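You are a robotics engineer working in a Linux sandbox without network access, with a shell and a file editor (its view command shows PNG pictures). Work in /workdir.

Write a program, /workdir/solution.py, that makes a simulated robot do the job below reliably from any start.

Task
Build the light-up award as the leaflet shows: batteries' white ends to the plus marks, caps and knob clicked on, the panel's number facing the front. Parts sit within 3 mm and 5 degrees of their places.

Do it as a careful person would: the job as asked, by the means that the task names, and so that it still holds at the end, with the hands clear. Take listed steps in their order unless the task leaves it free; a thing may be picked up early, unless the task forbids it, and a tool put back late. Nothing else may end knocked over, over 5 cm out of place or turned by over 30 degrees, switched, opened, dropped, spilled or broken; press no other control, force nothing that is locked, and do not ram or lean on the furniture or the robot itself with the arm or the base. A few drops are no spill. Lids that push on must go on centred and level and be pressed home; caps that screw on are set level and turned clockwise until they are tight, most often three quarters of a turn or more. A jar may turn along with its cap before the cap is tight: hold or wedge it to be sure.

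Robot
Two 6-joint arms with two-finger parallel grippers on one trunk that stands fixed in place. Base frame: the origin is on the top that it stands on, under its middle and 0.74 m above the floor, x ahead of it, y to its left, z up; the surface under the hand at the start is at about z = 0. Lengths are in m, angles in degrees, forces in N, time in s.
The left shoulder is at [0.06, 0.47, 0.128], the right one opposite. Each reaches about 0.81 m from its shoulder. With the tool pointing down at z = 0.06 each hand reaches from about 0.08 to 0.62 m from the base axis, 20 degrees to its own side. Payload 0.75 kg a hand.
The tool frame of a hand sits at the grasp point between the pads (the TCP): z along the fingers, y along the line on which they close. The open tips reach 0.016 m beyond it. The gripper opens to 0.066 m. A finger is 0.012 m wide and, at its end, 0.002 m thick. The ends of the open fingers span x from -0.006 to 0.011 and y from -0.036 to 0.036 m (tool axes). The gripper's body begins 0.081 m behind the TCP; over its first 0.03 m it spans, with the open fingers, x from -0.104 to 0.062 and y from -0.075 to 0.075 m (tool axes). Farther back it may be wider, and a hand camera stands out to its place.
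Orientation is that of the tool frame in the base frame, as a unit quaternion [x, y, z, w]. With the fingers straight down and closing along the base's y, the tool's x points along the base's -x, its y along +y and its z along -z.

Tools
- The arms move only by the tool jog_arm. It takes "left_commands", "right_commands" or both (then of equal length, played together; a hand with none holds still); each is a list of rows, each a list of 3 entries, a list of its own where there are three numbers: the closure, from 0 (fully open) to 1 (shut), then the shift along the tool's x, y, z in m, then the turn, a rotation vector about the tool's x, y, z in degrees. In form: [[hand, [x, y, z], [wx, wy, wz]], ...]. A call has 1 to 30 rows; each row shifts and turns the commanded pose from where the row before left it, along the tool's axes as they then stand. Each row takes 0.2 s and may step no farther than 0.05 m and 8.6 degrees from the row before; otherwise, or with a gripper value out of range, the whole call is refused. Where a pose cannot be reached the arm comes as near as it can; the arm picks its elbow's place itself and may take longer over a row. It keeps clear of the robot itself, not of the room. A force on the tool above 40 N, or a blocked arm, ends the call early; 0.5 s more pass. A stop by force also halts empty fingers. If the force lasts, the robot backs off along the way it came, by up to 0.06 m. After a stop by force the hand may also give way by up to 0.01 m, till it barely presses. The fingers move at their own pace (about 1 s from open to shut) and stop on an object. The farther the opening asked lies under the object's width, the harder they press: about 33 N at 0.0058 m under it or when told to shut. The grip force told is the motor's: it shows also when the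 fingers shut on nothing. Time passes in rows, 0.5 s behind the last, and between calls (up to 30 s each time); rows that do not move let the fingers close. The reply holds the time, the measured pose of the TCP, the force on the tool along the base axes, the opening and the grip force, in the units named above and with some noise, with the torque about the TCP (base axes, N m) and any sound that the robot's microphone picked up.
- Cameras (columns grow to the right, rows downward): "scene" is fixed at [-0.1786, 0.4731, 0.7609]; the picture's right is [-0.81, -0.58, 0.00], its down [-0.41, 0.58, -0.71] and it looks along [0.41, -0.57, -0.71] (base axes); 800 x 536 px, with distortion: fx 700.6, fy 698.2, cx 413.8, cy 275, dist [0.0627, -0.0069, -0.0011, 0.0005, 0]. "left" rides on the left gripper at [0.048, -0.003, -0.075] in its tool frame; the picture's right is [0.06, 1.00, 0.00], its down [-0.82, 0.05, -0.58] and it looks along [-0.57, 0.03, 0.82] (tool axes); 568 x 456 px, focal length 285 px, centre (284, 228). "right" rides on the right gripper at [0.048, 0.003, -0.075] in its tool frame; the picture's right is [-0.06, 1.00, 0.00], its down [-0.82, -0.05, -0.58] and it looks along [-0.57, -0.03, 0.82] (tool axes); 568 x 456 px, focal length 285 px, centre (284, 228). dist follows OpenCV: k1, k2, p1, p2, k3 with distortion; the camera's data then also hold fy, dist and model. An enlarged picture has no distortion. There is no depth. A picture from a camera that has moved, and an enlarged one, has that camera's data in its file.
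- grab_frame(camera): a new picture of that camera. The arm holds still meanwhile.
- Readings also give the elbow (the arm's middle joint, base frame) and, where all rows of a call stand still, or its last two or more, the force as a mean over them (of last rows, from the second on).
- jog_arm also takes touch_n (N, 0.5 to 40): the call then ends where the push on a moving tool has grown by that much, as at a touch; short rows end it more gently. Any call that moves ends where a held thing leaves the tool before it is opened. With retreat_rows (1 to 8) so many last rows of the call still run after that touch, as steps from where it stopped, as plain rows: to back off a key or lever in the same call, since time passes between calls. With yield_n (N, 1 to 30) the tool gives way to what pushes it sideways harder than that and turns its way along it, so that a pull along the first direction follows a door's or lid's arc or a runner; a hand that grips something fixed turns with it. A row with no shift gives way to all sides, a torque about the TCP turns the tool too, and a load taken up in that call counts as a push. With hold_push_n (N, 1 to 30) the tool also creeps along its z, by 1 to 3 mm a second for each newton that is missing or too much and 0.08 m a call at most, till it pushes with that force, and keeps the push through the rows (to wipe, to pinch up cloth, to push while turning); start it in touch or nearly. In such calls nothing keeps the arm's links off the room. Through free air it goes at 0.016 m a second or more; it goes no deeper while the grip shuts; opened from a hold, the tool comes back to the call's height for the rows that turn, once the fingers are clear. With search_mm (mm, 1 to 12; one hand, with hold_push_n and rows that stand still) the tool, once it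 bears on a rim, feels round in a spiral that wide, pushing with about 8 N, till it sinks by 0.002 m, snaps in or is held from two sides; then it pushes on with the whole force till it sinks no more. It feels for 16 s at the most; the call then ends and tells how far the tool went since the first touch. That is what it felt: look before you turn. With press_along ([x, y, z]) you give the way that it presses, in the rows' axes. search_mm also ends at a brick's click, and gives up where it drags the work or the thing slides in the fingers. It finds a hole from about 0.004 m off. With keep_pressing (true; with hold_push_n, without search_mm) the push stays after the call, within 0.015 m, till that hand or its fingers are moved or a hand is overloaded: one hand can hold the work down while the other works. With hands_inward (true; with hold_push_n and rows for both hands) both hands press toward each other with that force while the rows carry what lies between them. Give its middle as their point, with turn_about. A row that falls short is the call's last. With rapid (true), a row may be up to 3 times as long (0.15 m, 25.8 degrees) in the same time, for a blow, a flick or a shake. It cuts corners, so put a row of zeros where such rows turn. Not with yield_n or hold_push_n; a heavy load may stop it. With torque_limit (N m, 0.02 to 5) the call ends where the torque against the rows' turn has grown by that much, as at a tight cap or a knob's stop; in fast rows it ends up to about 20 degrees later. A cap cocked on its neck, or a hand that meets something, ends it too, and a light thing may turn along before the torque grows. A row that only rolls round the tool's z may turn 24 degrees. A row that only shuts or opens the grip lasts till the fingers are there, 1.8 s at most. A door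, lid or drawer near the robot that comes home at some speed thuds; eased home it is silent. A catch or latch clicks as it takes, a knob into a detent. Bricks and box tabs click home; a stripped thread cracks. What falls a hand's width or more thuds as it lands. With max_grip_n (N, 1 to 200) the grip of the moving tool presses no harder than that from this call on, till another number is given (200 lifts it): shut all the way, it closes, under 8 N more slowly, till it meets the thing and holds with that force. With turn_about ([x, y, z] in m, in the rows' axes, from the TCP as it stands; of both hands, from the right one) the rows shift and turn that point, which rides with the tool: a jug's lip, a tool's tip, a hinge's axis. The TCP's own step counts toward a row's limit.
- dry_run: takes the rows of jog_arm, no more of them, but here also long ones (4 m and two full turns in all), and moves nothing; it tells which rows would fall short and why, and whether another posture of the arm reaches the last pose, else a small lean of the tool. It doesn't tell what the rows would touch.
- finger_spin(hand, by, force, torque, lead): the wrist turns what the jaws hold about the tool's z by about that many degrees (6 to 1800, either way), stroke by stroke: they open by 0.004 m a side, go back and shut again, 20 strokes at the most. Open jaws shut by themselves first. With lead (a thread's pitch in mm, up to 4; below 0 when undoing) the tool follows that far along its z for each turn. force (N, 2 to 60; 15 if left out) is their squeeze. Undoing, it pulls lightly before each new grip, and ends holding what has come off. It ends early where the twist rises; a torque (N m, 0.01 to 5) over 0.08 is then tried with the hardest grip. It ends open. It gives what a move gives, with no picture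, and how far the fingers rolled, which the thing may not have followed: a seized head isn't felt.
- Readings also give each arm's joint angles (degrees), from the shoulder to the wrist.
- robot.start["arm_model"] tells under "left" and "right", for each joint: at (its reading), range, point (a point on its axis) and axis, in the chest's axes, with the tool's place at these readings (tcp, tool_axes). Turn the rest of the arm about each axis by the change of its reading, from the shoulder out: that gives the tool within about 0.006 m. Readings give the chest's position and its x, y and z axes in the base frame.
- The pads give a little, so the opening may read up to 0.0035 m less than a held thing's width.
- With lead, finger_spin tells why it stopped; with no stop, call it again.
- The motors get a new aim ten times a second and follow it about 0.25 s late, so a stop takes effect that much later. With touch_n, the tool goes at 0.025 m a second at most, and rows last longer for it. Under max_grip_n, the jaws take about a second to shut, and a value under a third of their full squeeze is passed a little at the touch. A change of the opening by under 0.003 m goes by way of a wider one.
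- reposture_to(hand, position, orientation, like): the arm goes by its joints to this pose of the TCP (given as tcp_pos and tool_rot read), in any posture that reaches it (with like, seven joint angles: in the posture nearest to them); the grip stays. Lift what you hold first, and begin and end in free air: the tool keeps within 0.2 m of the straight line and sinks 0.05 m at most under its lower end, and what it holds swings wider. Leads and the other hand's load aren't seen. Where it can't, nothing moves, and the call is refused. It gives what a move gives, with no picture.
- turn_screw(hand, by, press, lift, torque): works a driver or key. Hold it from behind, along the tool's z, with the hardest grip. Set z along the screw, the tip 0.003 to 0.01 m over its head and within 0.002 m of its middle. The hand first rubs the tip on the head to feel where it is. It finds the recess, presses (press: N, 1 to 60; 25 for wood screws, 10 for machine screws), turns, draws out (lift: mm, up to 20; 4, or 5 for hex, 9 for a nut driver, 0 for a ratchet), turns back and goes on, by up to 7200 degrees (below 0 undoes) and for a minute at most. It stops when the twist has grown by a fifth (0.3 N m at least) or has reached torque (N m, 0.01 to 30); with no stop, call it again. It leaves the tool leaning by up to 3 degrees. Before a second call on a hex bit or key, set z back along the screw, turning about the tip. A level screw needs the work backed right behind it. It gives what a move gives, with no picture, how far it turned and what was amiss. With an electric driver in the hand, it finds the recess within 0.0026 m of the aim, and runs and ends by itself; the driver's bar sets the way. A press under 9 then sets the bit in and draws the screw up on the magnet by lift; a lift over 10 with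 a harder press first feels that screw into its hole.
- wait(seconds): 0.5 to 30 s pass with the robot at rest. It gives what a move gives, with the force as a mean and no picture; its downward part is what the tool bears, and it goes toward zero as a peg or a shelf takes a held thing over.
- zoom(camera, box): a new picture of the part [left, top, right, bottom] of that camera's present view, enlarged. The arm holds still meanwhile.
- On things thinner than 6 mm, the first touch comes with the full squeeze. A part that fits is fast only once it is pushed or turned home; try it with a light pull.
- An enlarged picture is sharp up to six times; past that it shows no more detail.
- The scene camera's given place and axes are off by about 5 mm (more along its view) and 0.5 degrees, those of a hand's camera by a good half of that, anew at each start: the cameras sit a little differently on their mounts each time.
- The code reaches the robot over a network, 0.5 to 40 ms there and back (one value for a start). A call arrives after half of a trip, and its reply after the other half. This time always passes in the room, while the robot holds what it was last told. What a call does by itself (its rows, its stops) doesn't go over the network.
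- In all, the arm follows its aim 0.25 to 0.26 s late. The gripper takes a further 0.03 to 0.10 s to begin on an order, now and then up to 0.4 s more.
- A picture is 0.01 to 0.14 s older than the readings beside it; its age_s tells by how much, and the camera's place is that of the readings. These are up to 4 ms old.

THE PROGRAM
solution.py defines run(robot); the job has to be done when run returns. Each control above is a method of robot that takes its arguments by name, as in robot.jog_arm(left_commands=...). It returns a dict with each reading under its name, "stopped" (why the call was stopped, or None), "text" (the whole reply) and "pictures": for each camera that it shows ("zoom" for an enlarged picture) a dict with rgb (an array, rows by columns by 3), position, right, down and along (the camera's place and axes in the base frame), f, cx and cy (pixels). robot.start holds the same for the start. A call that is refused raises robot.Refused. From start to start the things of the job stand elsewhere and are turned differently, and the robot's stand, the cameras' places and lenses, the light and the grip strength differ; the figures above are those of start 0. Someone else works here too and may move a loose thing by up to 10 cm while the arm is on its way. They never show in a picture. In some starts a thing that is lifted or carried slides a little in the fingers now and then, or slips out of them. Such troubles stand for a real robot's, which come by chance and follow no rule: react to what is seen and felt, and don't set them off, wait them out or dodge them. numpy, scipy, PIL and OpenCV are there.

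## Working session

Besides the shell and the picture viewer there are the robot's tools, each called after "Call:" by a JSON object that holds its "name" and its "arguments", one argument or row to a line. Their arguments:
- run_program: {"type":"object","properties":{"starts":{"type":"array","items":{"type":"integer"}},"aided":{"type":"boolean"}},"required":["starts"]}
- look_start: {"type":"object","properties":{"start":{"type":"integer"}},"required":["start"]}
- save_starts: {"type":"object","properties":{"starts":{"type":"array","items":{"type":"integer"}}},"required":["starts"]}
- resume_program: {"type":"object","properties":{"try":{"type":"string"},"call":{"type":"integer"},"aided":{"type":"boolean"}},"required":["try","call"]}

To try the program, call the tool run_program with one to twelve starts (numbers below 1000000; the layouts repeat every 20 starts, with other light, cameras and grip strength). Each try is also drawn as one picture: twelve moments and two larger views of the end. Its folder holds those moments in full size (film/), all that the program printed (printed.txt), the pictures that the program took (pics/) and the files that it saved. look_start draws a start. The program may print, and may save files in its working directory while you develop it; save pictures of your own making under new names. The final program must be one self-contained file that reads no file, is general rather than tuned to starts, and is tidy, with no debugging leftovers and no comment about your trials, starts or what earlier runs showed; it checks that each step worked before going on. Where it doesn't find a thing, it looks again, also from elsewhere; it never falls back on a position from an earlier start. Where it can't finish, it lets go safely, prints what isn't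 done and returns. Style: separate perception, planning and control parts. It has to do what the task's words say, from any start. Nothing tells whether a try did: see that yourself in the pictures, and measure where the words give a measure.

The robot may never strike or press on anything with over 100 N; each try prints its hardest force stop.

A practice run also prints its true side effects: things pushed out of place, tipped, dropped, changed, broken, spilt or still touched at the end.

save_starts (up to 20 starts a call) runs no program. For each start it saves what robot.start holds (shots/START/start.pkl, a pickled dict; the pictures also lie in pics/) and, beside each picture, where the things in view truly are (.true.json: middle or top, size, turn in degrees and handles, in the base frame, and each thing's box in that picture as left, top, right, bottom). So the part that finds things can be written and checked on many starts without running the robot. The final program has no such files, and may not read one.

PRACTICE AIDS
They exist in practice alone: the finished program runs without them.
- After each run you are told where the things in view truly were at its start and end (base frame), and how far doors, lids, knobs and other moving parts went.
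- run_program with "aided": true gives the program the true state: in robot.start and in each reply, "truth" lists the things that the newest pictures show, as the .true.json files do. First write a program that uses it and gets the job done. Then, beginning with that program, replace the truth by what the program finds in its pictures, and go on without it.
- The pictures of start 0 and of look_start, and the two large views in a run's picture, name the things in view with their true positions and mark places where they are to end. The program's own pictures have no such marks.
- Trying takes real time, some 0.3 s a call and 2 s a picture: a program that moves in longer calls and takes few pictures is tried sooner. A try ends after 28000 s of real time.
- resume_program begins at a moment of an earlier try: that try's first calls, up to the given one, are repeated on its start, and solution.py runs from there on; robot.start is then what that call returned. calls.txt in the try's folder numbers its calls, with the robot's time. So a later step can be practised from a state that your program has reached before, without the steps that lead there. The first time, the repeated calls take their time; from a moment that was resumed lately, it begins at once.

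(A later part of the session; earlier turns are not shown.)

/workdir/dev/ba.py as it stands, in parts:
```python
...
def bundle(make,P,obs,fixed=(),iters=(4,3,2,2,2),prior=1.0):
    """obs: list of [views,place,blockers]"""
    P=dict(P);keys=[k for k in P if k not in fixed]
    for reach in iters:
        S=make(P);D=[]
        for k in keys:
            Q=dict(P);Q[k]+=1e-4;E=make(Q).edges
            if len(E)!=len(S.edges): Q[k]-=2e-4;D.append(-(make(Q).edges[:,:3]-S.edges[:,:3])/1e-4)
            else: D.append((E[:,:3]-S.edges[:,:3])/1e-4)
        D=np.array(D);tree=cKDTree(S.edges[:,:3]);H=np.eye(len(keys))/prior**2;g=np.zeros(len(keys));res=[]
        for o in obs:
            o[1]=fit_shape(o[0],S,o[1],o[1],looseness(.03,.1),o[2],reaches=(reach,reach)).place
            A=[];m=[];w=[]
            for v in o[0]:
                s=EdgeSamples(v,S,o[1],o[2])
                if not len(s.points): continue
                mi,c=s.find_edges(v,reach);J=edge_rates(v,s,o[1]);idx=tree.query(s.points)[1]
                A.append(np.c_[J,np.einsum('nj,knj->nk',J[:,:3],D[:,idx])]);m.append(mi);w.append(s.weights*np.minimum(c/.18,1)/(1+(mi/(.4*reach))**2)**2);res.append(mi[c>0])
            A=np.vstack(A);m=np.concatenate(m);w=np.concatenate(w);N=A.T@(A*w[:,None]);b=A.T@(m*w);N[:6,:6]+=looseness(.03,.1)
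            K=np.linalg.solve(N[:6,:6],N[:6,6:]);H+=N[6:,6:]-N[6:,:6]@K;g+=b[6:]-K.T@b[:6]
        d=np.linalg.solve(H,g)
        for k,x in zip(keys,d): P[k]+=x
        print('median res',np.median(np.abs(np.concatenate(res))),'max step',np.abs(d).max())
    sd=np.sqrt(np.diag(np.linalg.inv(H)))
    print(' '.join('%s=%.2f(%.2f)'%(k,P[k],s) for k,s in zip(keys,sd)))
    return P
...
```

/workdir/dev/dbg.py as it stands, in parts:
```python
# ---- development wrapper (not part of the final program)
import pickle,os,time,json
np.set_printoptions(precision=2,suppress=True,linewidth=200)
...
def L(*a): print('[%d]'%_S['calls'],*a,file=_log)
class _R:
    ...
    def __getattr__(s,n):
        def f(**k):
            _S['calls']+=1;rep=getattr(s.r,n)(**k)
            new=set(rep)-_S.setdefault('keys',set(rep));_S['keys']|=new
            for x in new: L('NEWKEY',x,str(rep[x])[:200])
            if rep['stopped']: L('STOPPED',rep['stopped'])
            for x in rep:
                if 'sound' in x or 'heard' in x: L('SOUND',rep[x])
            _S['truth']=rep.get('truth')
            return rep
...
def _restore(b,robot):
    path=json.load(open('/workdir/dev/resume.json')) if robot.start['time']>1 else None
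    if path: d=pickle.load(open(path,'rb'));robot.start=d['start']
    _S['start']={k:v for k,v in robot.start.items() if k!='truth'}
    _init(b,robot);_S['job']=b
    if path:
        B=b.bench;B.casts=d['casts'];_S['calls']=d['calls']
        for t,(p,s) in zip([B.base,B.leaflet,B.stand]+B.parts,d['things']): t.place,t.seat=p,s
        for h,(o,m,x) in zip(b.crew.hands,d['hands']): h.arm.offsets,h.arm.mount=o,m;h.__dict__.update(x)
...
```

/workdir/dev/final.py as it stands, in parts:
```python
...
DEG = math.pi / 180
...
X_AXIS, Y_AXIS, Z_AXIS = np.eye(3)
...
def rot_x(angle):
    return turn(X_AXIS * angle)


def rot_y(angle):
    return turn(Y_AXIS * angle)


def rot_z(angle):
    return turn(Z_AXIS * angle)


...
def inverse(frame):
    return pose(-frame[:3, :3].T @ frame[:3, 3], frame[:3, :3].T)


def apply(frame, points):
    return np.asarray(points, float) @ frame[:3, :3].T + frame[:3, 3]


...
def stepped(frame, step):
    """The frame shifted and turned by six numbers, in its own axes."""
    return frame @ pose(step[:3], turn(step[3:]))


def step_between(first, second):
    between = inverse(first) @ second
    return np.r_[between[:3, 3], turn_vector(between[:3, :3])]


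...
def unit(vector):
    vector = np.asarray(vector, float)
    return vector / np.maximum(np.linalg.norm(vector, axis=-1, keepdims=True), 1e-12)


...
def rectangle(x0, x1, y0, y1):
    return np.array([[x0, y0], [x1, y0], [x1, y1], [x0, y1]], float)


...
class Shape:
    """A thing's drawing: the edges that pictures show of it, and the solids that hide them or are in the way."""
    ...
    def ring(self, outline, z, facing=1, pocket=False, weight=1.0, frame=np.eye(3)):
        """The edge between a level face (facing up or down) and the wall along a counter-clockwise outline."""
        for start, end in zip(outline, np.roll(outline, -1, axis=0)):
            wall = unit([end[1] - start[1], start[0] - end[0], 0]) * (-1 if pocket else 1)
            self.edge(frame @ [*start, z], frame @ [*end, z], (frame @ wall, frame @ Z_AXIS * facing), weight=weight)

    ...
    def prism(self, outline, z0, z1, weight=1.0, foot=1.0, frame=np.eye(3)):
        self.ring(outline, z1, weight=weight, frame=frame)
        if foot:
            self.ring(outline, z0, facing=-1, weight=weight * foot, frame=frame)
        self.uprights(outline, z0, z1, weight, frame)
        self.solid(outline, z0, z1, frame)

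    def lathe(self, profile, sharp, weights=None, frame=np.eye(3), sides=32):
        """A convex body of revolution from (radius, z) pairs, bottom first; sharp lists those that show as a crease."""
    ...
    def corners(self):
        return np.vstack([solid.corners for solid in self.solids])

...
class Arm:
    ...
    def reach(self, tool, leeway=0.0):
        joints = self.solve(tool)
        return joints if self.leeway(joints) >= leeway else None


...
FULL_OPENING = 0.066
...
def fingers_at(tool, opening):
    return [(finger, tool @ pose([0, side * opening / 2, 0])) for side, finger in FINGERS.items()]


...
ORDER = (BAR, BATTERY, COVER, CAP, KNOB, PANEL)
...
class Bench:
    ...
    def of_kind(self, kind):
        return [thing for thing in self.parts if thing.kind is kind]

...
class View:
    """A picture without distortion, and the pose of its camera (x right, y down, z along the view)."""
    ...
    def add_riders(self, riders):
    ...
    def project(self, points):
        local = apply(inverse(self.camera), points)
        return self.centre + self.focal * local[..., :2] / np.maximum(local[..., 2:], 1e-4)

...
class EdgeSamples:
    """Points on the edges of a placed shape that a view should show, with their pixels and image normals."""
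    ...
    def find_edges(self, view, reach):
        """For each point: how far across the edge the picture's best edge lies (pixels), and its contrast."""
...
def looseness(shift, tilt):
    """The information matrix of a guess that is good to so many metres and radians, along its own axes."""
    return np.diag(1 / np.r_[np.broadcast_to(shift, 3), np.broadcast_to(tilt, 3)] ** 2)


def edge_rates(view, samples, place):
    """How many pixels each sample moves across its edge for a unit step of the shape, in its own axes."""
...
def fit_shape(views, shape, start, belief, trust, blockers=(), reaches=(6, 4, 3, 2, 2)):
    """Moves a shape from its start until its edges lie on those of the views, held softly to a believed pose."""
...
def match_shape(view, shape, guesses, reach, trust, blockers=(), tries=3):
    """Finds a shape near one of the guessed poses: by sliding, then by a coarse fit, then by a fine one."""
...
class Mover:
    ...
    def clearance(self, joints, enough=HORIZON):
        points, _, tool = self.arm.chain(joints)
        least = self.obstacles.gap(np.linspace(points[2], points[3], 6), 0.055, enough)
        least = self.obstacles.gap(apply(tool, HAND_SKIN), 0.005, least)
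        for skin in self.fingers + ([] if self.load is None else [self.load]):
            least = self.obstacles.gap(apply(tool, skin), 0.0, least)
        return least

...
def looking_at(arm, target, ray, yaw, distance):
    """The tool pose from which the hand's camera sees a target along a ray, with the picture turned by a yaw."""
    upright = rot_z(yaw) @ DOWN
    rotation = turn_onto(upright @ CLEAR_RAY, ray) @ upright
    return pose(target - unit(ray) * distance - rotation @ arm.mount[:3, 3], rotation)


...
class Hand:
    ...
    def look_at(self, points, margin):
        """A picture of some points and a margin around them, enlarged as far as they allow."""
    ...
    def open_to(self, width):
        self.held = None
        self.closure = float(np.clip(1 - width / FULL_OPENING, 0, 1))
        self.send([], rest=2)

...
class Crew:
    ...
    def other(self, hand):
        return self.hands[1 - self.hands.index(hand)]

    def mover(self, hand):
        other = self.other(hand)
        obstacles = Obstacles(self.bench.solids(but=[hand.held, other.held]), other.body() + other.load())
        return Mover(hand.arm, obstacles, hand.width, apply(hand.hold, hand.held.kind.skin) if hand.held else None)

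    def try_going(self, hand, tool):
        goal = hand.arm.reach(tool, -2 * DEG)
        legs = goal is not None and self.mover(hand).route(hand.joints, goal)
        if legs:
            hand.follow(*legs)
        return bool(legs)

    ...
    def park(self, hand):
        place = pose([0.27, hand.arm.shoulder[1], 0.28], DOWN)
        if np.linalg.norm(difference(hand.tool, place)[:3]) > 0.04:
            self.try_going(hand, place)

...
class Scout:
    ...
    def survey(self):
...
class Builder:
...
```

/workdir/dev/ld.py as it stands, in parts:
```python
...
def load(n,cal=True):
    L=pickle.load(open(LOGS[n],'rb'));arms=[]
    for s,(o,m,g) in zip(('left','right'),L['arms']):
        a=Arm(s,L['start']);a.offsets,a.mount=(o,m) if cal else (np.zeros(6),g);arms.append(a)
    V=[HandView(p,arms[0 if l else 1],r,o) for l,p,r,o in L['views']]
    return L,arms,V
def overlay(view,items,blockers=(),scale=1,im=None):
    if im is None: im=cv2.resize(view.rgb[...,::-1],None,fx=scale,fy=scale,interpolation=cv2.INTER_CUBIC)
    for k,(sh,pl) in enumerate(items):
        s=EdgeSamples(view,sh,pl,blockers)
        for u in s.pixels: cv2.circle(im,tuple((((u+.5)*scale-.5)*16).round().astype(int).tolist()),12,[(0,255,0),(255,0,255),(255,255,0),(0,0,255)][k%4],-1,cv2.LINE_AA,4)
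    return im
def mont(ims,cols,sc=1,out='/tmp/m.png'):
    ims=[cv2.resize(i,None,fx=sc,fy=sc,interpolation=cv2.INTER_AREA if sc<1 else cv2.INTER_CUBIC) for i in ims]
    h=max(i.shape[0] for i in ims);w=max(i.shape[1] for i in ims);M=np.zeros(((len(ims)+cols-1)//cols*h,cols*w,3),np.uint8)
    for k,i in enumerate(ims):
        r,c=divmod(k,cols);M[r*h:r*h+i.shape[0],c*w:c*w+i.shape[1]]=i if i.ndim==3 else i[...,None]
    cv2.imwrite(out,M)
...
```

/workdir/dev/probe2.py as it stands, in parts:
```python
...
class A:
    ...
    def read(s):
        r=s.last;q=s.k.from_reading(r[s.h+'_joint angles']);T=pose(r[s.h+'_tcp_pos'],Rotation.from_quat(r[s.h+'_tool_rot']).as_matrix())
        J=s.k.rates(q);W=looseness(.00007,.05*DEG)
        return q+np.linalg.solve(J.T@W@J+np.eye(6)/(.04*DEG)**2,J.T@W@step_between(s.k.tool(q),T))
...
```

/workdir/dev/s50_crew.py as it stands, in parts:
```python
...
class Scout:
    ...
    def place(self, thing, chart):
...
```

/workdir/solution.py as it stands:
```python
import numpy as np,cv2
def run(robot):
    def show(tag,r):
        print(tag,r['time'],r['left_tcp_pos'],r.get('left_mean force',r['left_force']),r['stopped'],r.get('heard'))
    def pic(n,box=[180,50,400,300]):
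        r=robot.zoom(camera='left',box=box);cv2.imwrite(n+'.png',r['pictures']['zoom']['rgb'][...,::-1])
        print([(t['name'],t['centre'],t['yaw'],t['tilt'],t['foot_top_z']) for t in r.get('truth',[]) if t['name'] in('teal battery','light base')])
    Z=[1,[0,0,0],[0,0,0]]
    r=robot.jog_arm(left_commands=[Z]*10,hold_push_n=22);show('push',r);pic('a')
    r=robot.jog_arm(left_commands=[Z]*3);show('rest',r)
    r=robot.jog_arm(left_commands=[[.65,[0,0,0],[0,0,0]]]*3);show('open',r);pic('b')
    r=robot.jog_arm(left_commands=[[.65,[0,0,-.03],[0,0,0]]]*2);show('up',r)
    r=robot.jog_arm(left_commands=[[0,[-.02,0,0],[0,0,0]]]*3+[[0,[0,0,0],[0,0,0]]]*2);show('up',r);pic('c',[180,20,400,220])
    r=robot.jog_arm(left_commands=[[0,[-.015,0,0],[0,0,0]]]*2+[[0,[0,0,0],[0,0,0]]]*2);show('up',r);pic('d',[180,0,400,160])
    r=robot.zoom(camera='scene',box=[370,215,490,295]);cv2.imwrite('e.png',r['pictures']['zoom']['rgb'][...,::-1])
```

View /tmp/m.png

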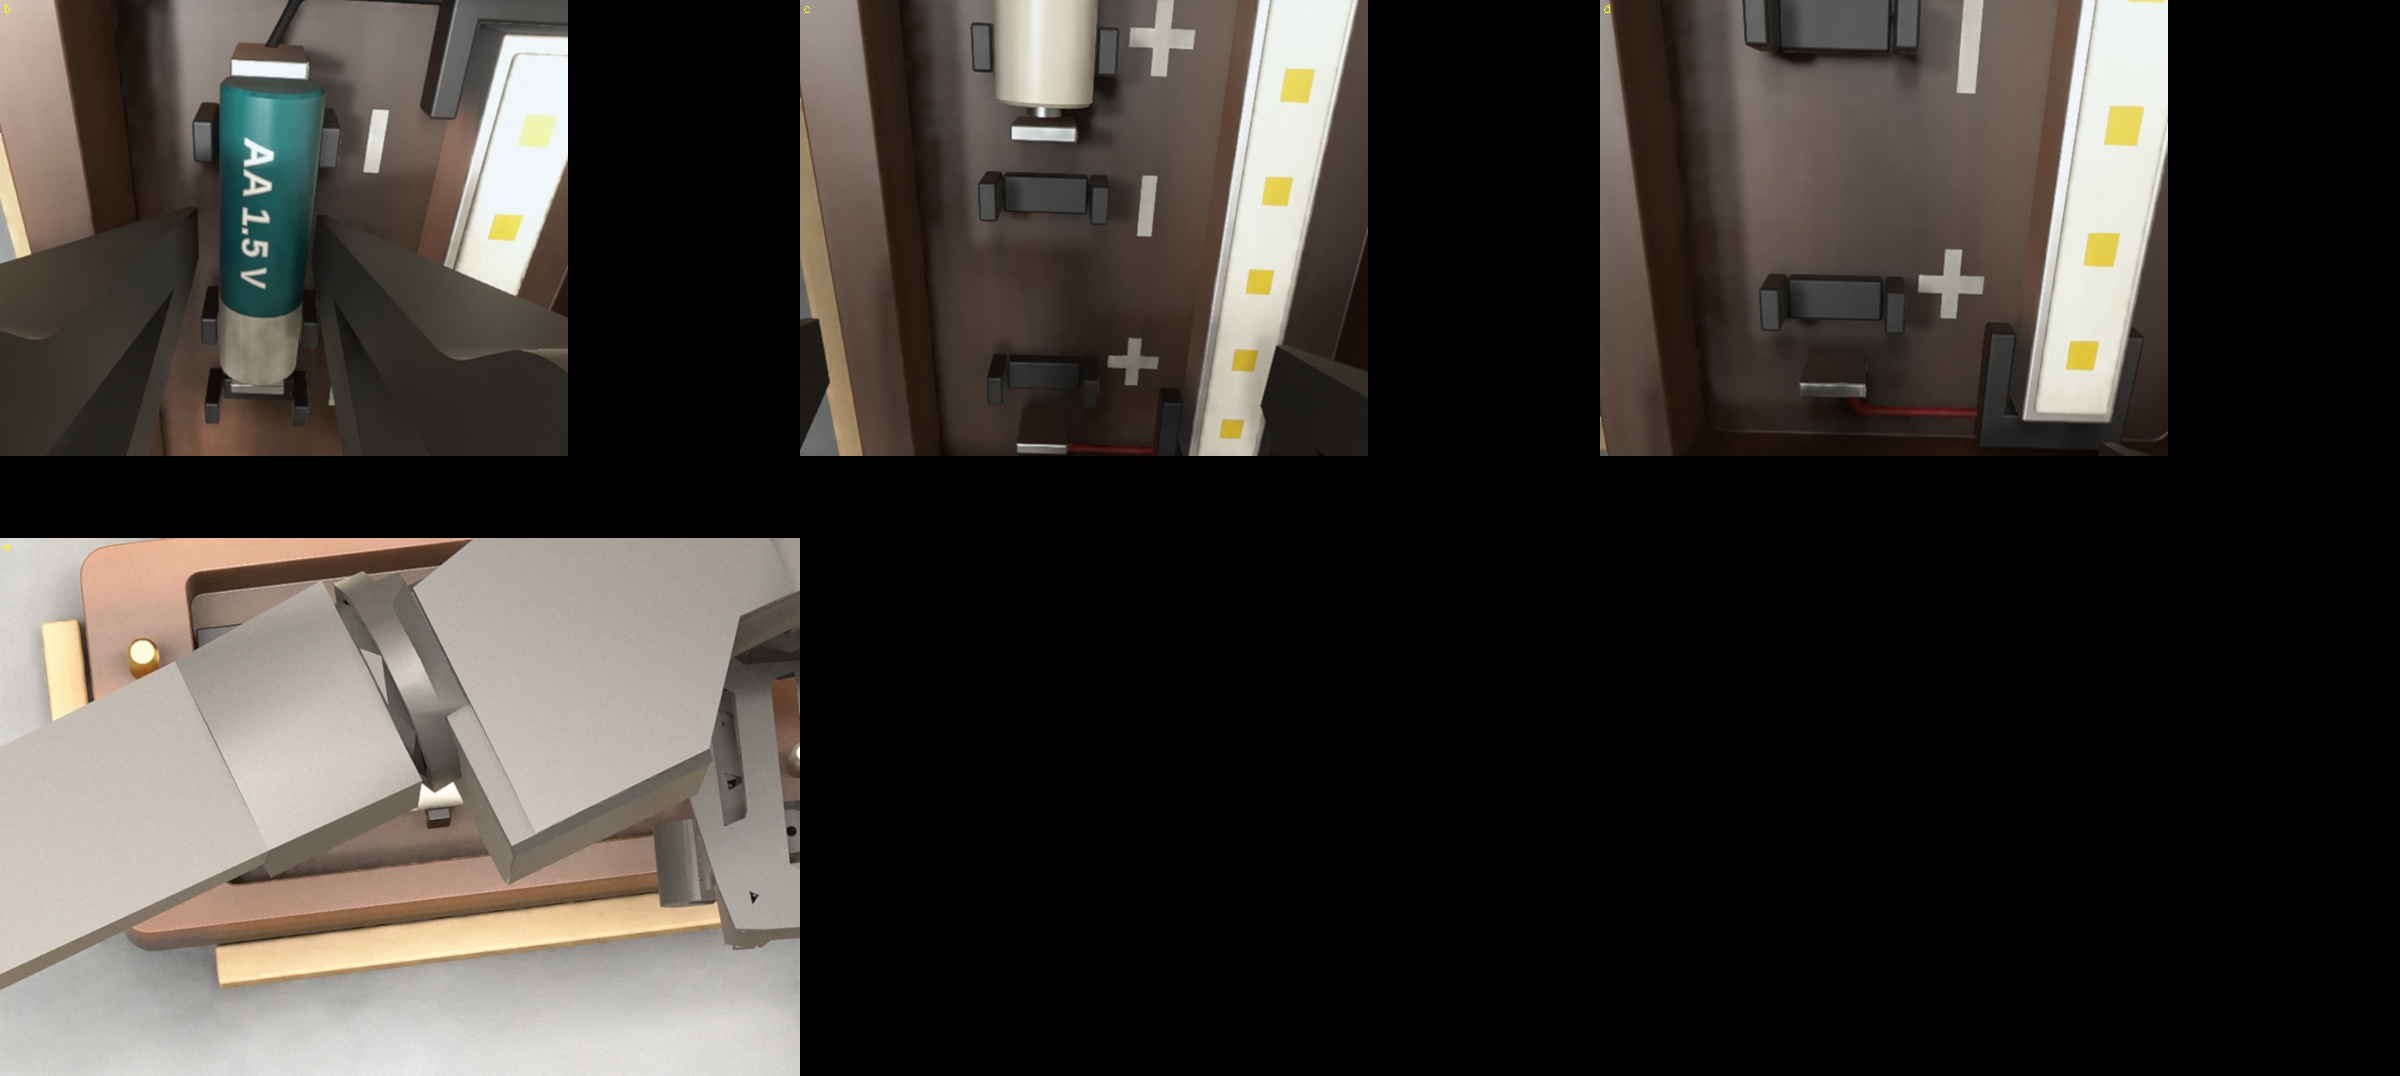

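```bash
cd /workdir; cat >> dev/ld.py <<'E'
SH=dict(bar=BAR.shape,battery=BATTERY.shape,cover=COVER.shape,cap=CAP.shape,knob=KNOB.shape,panel=PANEL.shape,base=BASE,stand=STAND.shape,leaflet=LEAFLET.shape,hand=HAND,link=LINK,f1=FINGERS[1]);SH['f-1']=FINGERS[-1]
def lfit(run,n):
    d=pickle.load(open(f'/workdir/runs/{run}/fits/{n:03d}.pkl','rb'))
    v=View(cv2.imdecode(d['png'],1),d['camera'],d['focal'],d['centre'],source=d['source'])
    if d['tool'] is not None:
        v.tool=d['tool'];v.add_riders(fingers_at(inverse(v.camera)@v.tool,d['opening']))
    d['view']=v;d['blockers']=[(SH[s],p) for s,p in d['blockers']];return d
def crop(im,view,pts,scale,m=15):
    u=view.project(pts)*scale;a=np.maximum(u.min(0)-m*scale,0).astype(int);b=(u.max(0)+m*scale).astype(int);return im[a[1]:b[1],a[0]:b[0]]
E
python - <<'E'
exec(open('/workdir/dev/ld.py').read())
ims=[]
for n in (15,16,17,19,27):
    d=lfit('010_start103',n);v=d['view'];im=overlay(v,[(BATTERY.shape,d['place'])],scale=2.4)
    ims.append(crop(im,v,apply(d['place'],BATTERY.shape.corners()),2.4))
mont(ims,5)
E
```

```text
(no output)
```

View /tmp/m.png

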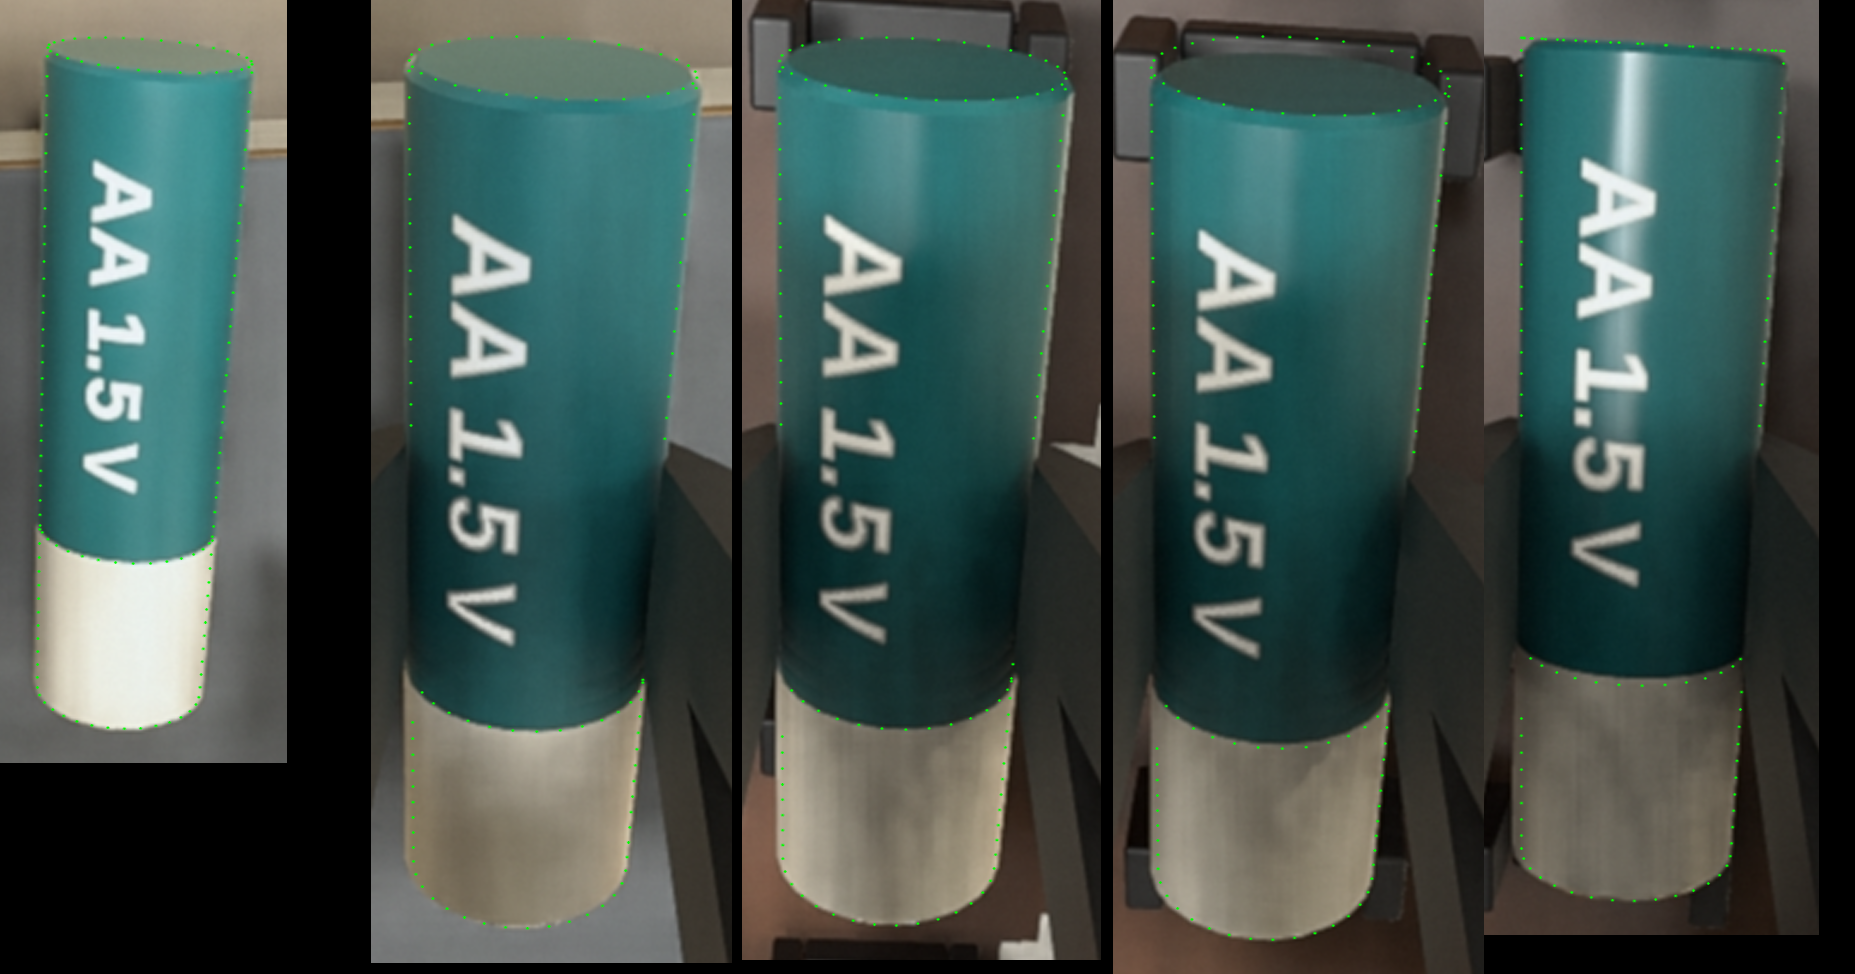

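```bash
cd /workdir/dev; cat > mk.sh <<'E'
#!/bin/bash
# ./mk.sh [final] | ./mk.sh [snap=path] [extra.py ...]
cd /workdir/dev
cat s[0-9][0-9]_*.py > final.py
if [ "$1" = final ]; then cp final.py ../solution.py; else
  cat final.py dbg.py > ../solution.py
  for a in "$@"; do
    case $a in snap=*) echo "_SNAP='$(base64 -w0 /workdir/runs/${a#snap=})'" >> ../solution.py;; *) cat $a >> ../solution.py;; esac
  done
fi
cd .. && python -c "import solution" && wc -l dev/final.py; rm -rf __pycache__ log.txt
E
python - <<'E'
s=open('dbg.py').read()
s=s.replace("""    path=json.load(open('/workdir/dev/resume.json')) if robot.start['time']>1 else None
    if path: d=pickle.load(open(path,'rb'));robot.start=d['start']
    _S['start']={k:v for k,v in robot.start.items() if k!='truth'}""","""    path=robot.start['time']>1
    if path: d=pickle.loads(base64.b64decode(_SNAP));robot.start=d['start']
    _S['start']={k:v for k,v in robot.start.items() if k!='truth'}""").replace("import pickle,os,time,json","import pickle,os,time,json,base64")
s=s.replace("for x in new: L('NEWKEY',x,str(rep[x])[:200])","for x in new:\n                if 'times' not in x and 'allow' not in x: L('NEWKEY',x,str(rep[x])[:200])")
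open('dbg.py','w').write(s)
E
cat > e1.py <<'E'

def _collect(b):
    if b.bench.base.place is None: b.scout.survey()
    out=[];rng=np.random.default_rng(1);things=[b.bench.of_kind(k)[0] for k in ORDER]+[b.bench.base]
    for hand in b.crew.hands:
        b.crew.park(b.crew.other(hand));hand.open_to(FULL_OPENING)
        for t in things:
            if t.place is None: continue
            c=apply(t.place,t.kind.middle);n=0
            for k in range(150):
                az=rng.uniform(0,6.28);dip=rng.uniform(25,90)*DEG;ray=rot_z(az)@rot_y(dip)@X_AXIS
                T=looking_at(hand.arm,c,ray,az+math.pi*(rng.random()<.5)+rng.uniform(-1,1),.125+1.25*t.kind.radius+rng.uniform(0,.03))
                if hand.arm.reach(T,3*DEG) is None or b.crew.mover(hand).clearance(hand.arm.reach(T))<.02: continue
                if not b.crew.try_going(hand,T): continue
                v=hand.look_at(apply(t.place,t.kind.shape.corners()),.012)
                out.append(dict(kind=t.kind.name,place=t.place,rgb=v.rgb,camera=v.camera,focal=v.focal,centre=v.centre,tool=v.tool,opening=v.opening,side=hand.side));n+=1
                if n>=6: break
    pickle.dump(out,open('views.pkl','wb'))
Builder.build=_collect
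E
./mk.sh snap=010_start103/snap_75.pkl e1.py
```

```text
1879 dev/final.py
```

Call:
{"name": "resume_program", "arguments": {
  "try": "010_start103",
  "call": 75
}}

```text
start 103: the program ran to its end; ended at 677 s after 183 calls; force stops 0; side effects: none; picture: runs/013_start103/film.png
truly, at the start (base frame, m): led bar middle [0.365, 0.065, 0.023], turned 83.0 degrees; slotted cover middle [0.338, -0.319, 0.033], turned 30.0 degrees; engraved panel middle [0.392, 0.25, 0.082], turned -90.0 degrees; teal battery middle [0.134, -0.048, 0.022], turned -6.0 degrees; teal battery middle [0.175, 0.259, 0.022], turned 68.0 degrees; dome cap middle [0.174, -0.09, 0.022], turned 68.0 degrees; dome cap middle [0.192, -0.24, 0.022], turned -90.0 degrees; dimmer knob middle [0.192, -0.31, 0.023], turned -90.0 degrees; light base middle [0.257, 0.0, 0.038], turned -90.0 degrees; light kit board middle [0.277, 0.0, 0.019], turned -90.0 degrees; light-up award leaflet middle [0.558, 0.0, 0.133], turned -90.0 degrees
truly, at the end (base frame, m): led bar middle [0.365, 0.065, 0.023], turned 83.0 degrees; slotted cover middle [0.338, -0.319, 0.033], turned 30.0 degrees; engraved panel middle [0.392, 0.25, 0.082], turned -90.0 degrees; teal battery middle [0.134, -0.048, 0.022], turned -6.0 degrees; teal battery middle [0.175, 0.259, 0.022], turned 68.0 degrees; dome cap middle [0.174, -0.09, 0.022], turned 68.0 degrees; dome cap middle [0.192, -0.24, 0.022], turned -90.0 degrees; dimmer knob middle [0.192, -0.31, 0.023], turned -90.0 degrees; light base middle [0.257, 0.0, 0.038], turned -90.0 degrees; light kit board middle [0.277, 0.0, 0.019], turned -90.0 degrees; light-up award leaflet middle [0.558, 0.0, 0.133], turned -90.0 degrees
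```

```bash
cd /workdir; cat runs/013_start103/printed.txt; cat > dev/t40.py <<'E'
exec(open('/workdir/dev/ld.py').read())
KINDS={k.name:k for k in ORDER+(BASE_KIND,)}
def views(run='013_start103'):
    out={}
    for d in pickle.load(open(f'/workdir/runs/{run}/views.pkl','rb')):
        v=View(d['rgb'],d['camera'],d['focal'],d['centre'],source=d['side']);v.tool=d['tool'];v.add_riders(fingers_at(inverse(v.camera)@v.tool,d['opening']));v.place=d['place']
        out.setdefault(d['kind'],[]).append(v)
    return out
E
python - <<'E'
exec(open('/workdir/dev/t40.py').read())
V=views();print({k:len(v) for k,v in V.items()})
mont([v.rgb[...,::-1] for k in('LED bar','battery') for v in V[k][:12]],6,.6)
mont([v.rgb[...,::-1] for k in('cap','knob') for v in V[k][:12]],6,.6,'/tmp/m2.png')
E
```

```text
{'LED bar': 12, 'battery': 8, 'cover': 10, 'cap': 12, 'panel': 12, 'base': 12, 'knob': 6}
```

View /tmp/m.png

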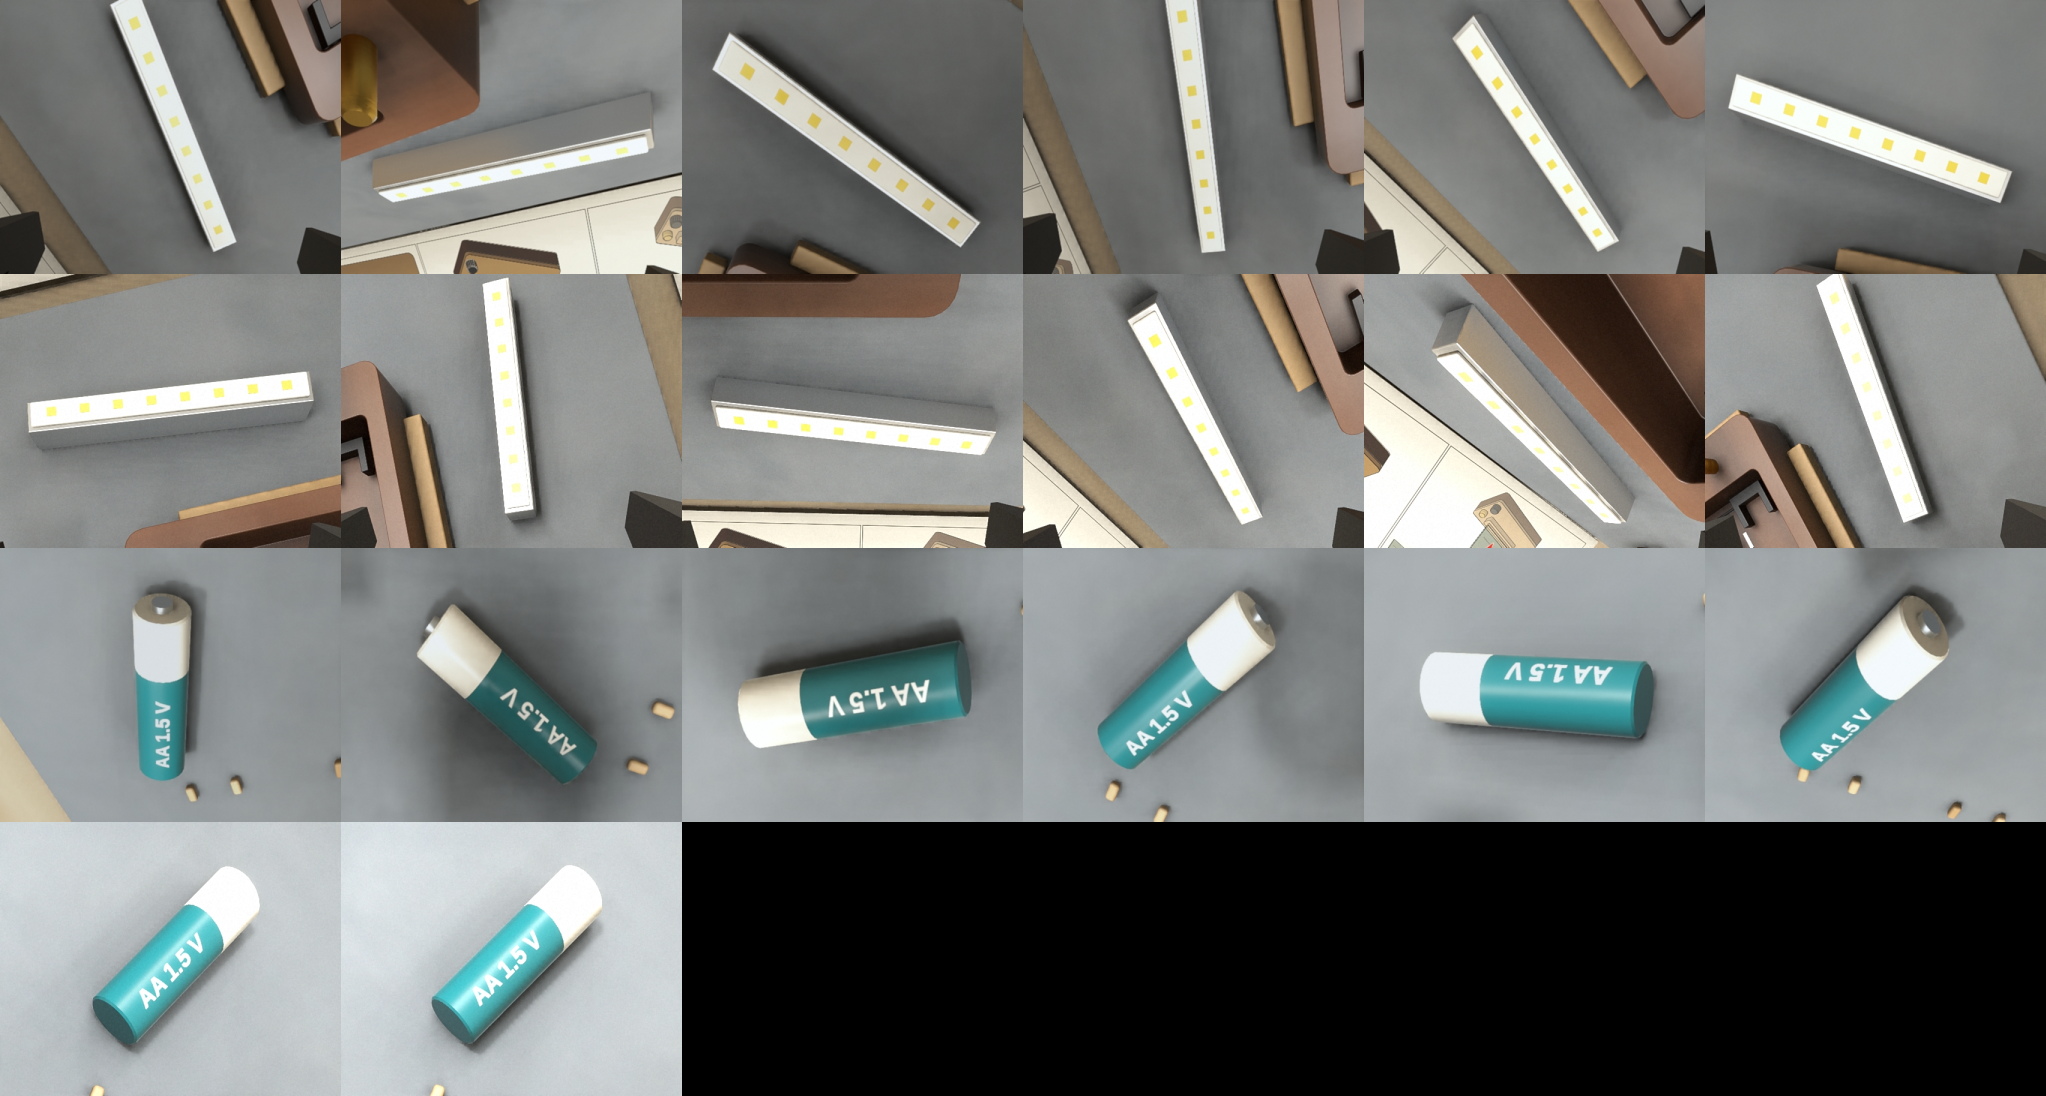

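View /tmp/m2.png

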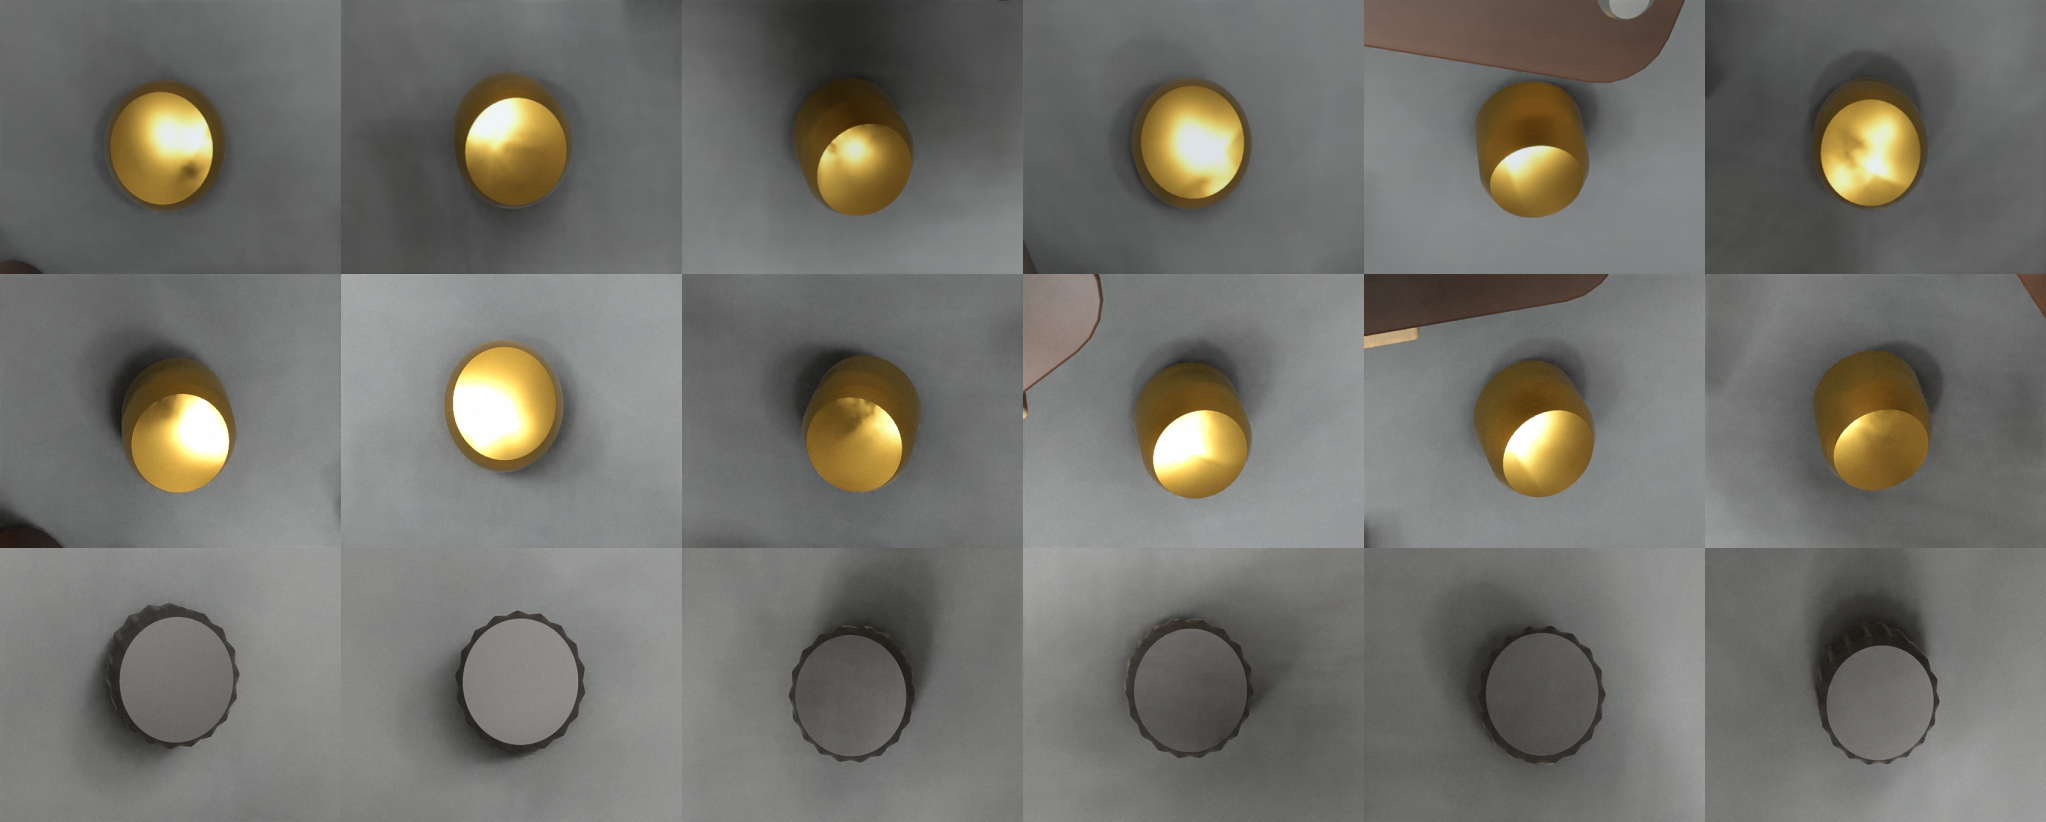

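```bash
cd /workdir; cat >> dev/t40.py <<'E'
def bundle(V,draw,p0,place,free,sig=(.8,.3),rounds=((6,),(4,),(3,),(2,),(2,)),trust=None,names=None):
    p=np.array(p0,float);sh=draw(*p);trust=looseness(4*MM,3*DEG) if trust is None else trust
    P=[match_shape(v,sh,[place],.008,trust).place for v in V];free=list(free)
    for (reach,) in rounds:
        sh=draw(*p);data=[]
        for v,pl in zip(V,P):
            s=EdgeSamples(v,sh,pl);miss,c=s.find_edges(v,reach)
            idx=np.array([np.abs(sh.edges[:,:3]-x).sum(1).argmin() for x in s.points]);data.append((idx,s,miss,s.weights*np.minimum(c/.18,1)))
        D=[]
        for k in free:
            for h in(1e-3,-1e-3):
                q=p.copy();q[k]+=h;e=draw(*q).edges
                if e.shape==sh.edges.shape: D.append((e[:,:3]-sh.edges[:,:3])/h);break
        n=len(free);N=n+6+6*len(V);x=np.zeros(N)
        for it in range(5):
            A=[];b=[]
            for i,(v,pl,(idx,s,miss,w)) in enumerate(zip(V,P,data)):
                R=edge_rates(v,s,pl);J=np.zeros((len(idx),N));J[:,n+6+6*i:n+12+6*i]=R
                for k in range(n): J[:,k]=(R[:,:3]*D[k][idx]).sum(1)
                ww=np.sqrt(w/(1+((miss-J@x)/(.4*reach))**2)**2)/1.0;A.append(J*ww[:,None]);b.append(miss*ww)
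                J=np.zeros((6,N));J[:,n:n+6]=-np.eye(6);J[:,n+6+6*i:n+12+6*i]=np.eye(6);W=1/np.r_[[sig[0]*MM]*3,[sig[1]*DEG]*3]
                A.append(J*W[:,None]);b.append(-step_between(place,pl)*W)
            J=np.eye(N)[:n];A.append(J/1.);b.append((np.array(p0)-p)[free]/1.)
            J=np.eye(N)[n:n+6];A.append(J/.05);b.append(np.zeros(6))
            A=np.vstack(A);x=np.linalg.lstsq(A,np.concatenate(b),rcond=None)[0]
        p[free]+=x[:n];place=stepped(place,x[n:n+6]);P=[stepped(pl,x[n+6+6*i:n+12+6*i]) for i,pl in enumerate(P)]
    sd=np.sqrt(np.diag(np.linalg.inv(A.T@A)))[:n];nm=draw.__code__.co_varnames
    print(' '.join('%s=%.2f(%.2f)'%(nm[k],p[k],s) for k,s in zip(free,sd)));print('place',place[:3,3]/MM,'tilt',place[2,:2]/DEG)
    print('depth errs',np.array([(pl[:3,3]-place[:3,3])@unit(place[:3,3]-v.eye)/MM for v,pl in zip(V,P)]).round(1),'lateral',np.array([np.linalg.norm(np.cross(pl[:3,3]-place[:3,3],unit(place[:3,3]-v.eye)))/MM for v,pl in zip(V,P)]).round(1))
    sh=draw(*p);print('support',np.array([fit_shape([v],sh,pl,pl,trust,reaches=(2,)).support for v,pl in zip(V,P)]))
    return sh,P,place
def show(V,sh,P,sel,scale=2,cols=3,out='/tmp/m.png'):
    mont([crop(overlay(V[i],[(sh,P[i])],scale=scale),V[i],apply(P[i],sh.corners()),scale) for i in sel],cols,1,out)
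E
cat > dev/t41.py <<'E'
exec(open('/workdir/dev/t40.py').read())
V=views()
print('base');sh,P,pl=bundle(V['base'],lambda s:BASE,[0],V['base'][0].place,[])
def bat(r,rw,end,split,top,ch,nub,rn):
    s=Shape(1.2);f=rot_x(math.pi/2)
    s.lathe([(r-ch,-end),(r,-end+ch),(rw,split),(rw,top-ch),(rw-ch,top)],sharp=(0,2,4),frame=f)
    s.lathe([(rn,top),(rn,nub)],sharp=(1,),frame=f,sides=12)
    return s
v=V['battery'];sh,P,pl=bundle(v,bat,[7.1,7.2,25,9,23.6,.6,25,2.6],v[0].place,[0,1,3,4,5,6,7]);show(v,sh,P,range(6))
def bar(w,l,h,w2,l2,h2,led,pitch):
    s=Shape(2);s.prism(rectangle(-w,w,-l,l),0,h,foot=.5);s.prism(rectangle(-w2,w2,-l2,l2),h,h2,foot=0)
    for k in range(8): y=(k-3.5)*pitch;s.ring(rectangle(-led,led,y-led,y+led),h2+.05)
    return s
v=V['LED bar'];sh,P,pl=bundle(v,bar,[7,60,14.5,6,58.5,16,2.1,14],v[0].place,range(8));show(v,sh,P,[1,2,6,8,10,9],1.4,3,'/tmp/m2.png')
E
python dev/t41.py
```

```text
base

place [262.12  -1.99  15.46] tilt [-0.17  0.02]
depth errs [ 1.5 -0.5  0.1  0.1  0.3  0.7  0.3 -0.9 -0.2  0.5  0.3  0.5] lateral [3.6 0.2 1.2 1.2 1.7 1.6 0.6 0.  0.2 0.6 0.1 0.5]
support [0.84 0.91 0.91 0.9  0.91 0.85 0.88 0.92 0.84 0.89 0.89 0.91]
r=7.22(0.03) rw=7.30(0.02) split=8.96(0.11) top=24.18(0.16) ch=0.52(0.02) nub=25.70(0.16) rn=2.68(0.04)
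place [179.35 255.6   23.35] tilt [-2.56  0.15]
depth errs [-0.1  0.3 -0.6 -0.  -2.  -0.2  1.3  0.9] lateral [0.3 0.7 1.2 0.7 1.9 0.2 1.7 2. ]
support [0.92 0.93 0.93 0.84 0.94 0.94 0.95 0.96]
w=6.72(0.02) l=59.64(0.14) h=12.76(0.06) w2=6.11(0.02) l2=58.70(0.15) h2=15.24(0.06) led=2.00(0.01) pitch=13.97(0.03)
place [369.18  62.93  16.47] tilt [ 2.03 -0.13]
depth errs [-0.  -0.1  0.4  0.2  0.2 -0.1 -0.7  0.3 -0.7  0.2  0.3  0. ] lateral [0.7 1.3 0.6 0.6 1.  0.3 0.4 0.2 0.3 0.6 0.4 3.7]
support [0.63 0.65 0.69 0.89 0.79 0.87 0.77 0.77 0.74 0.72 0.62 0.64]
```

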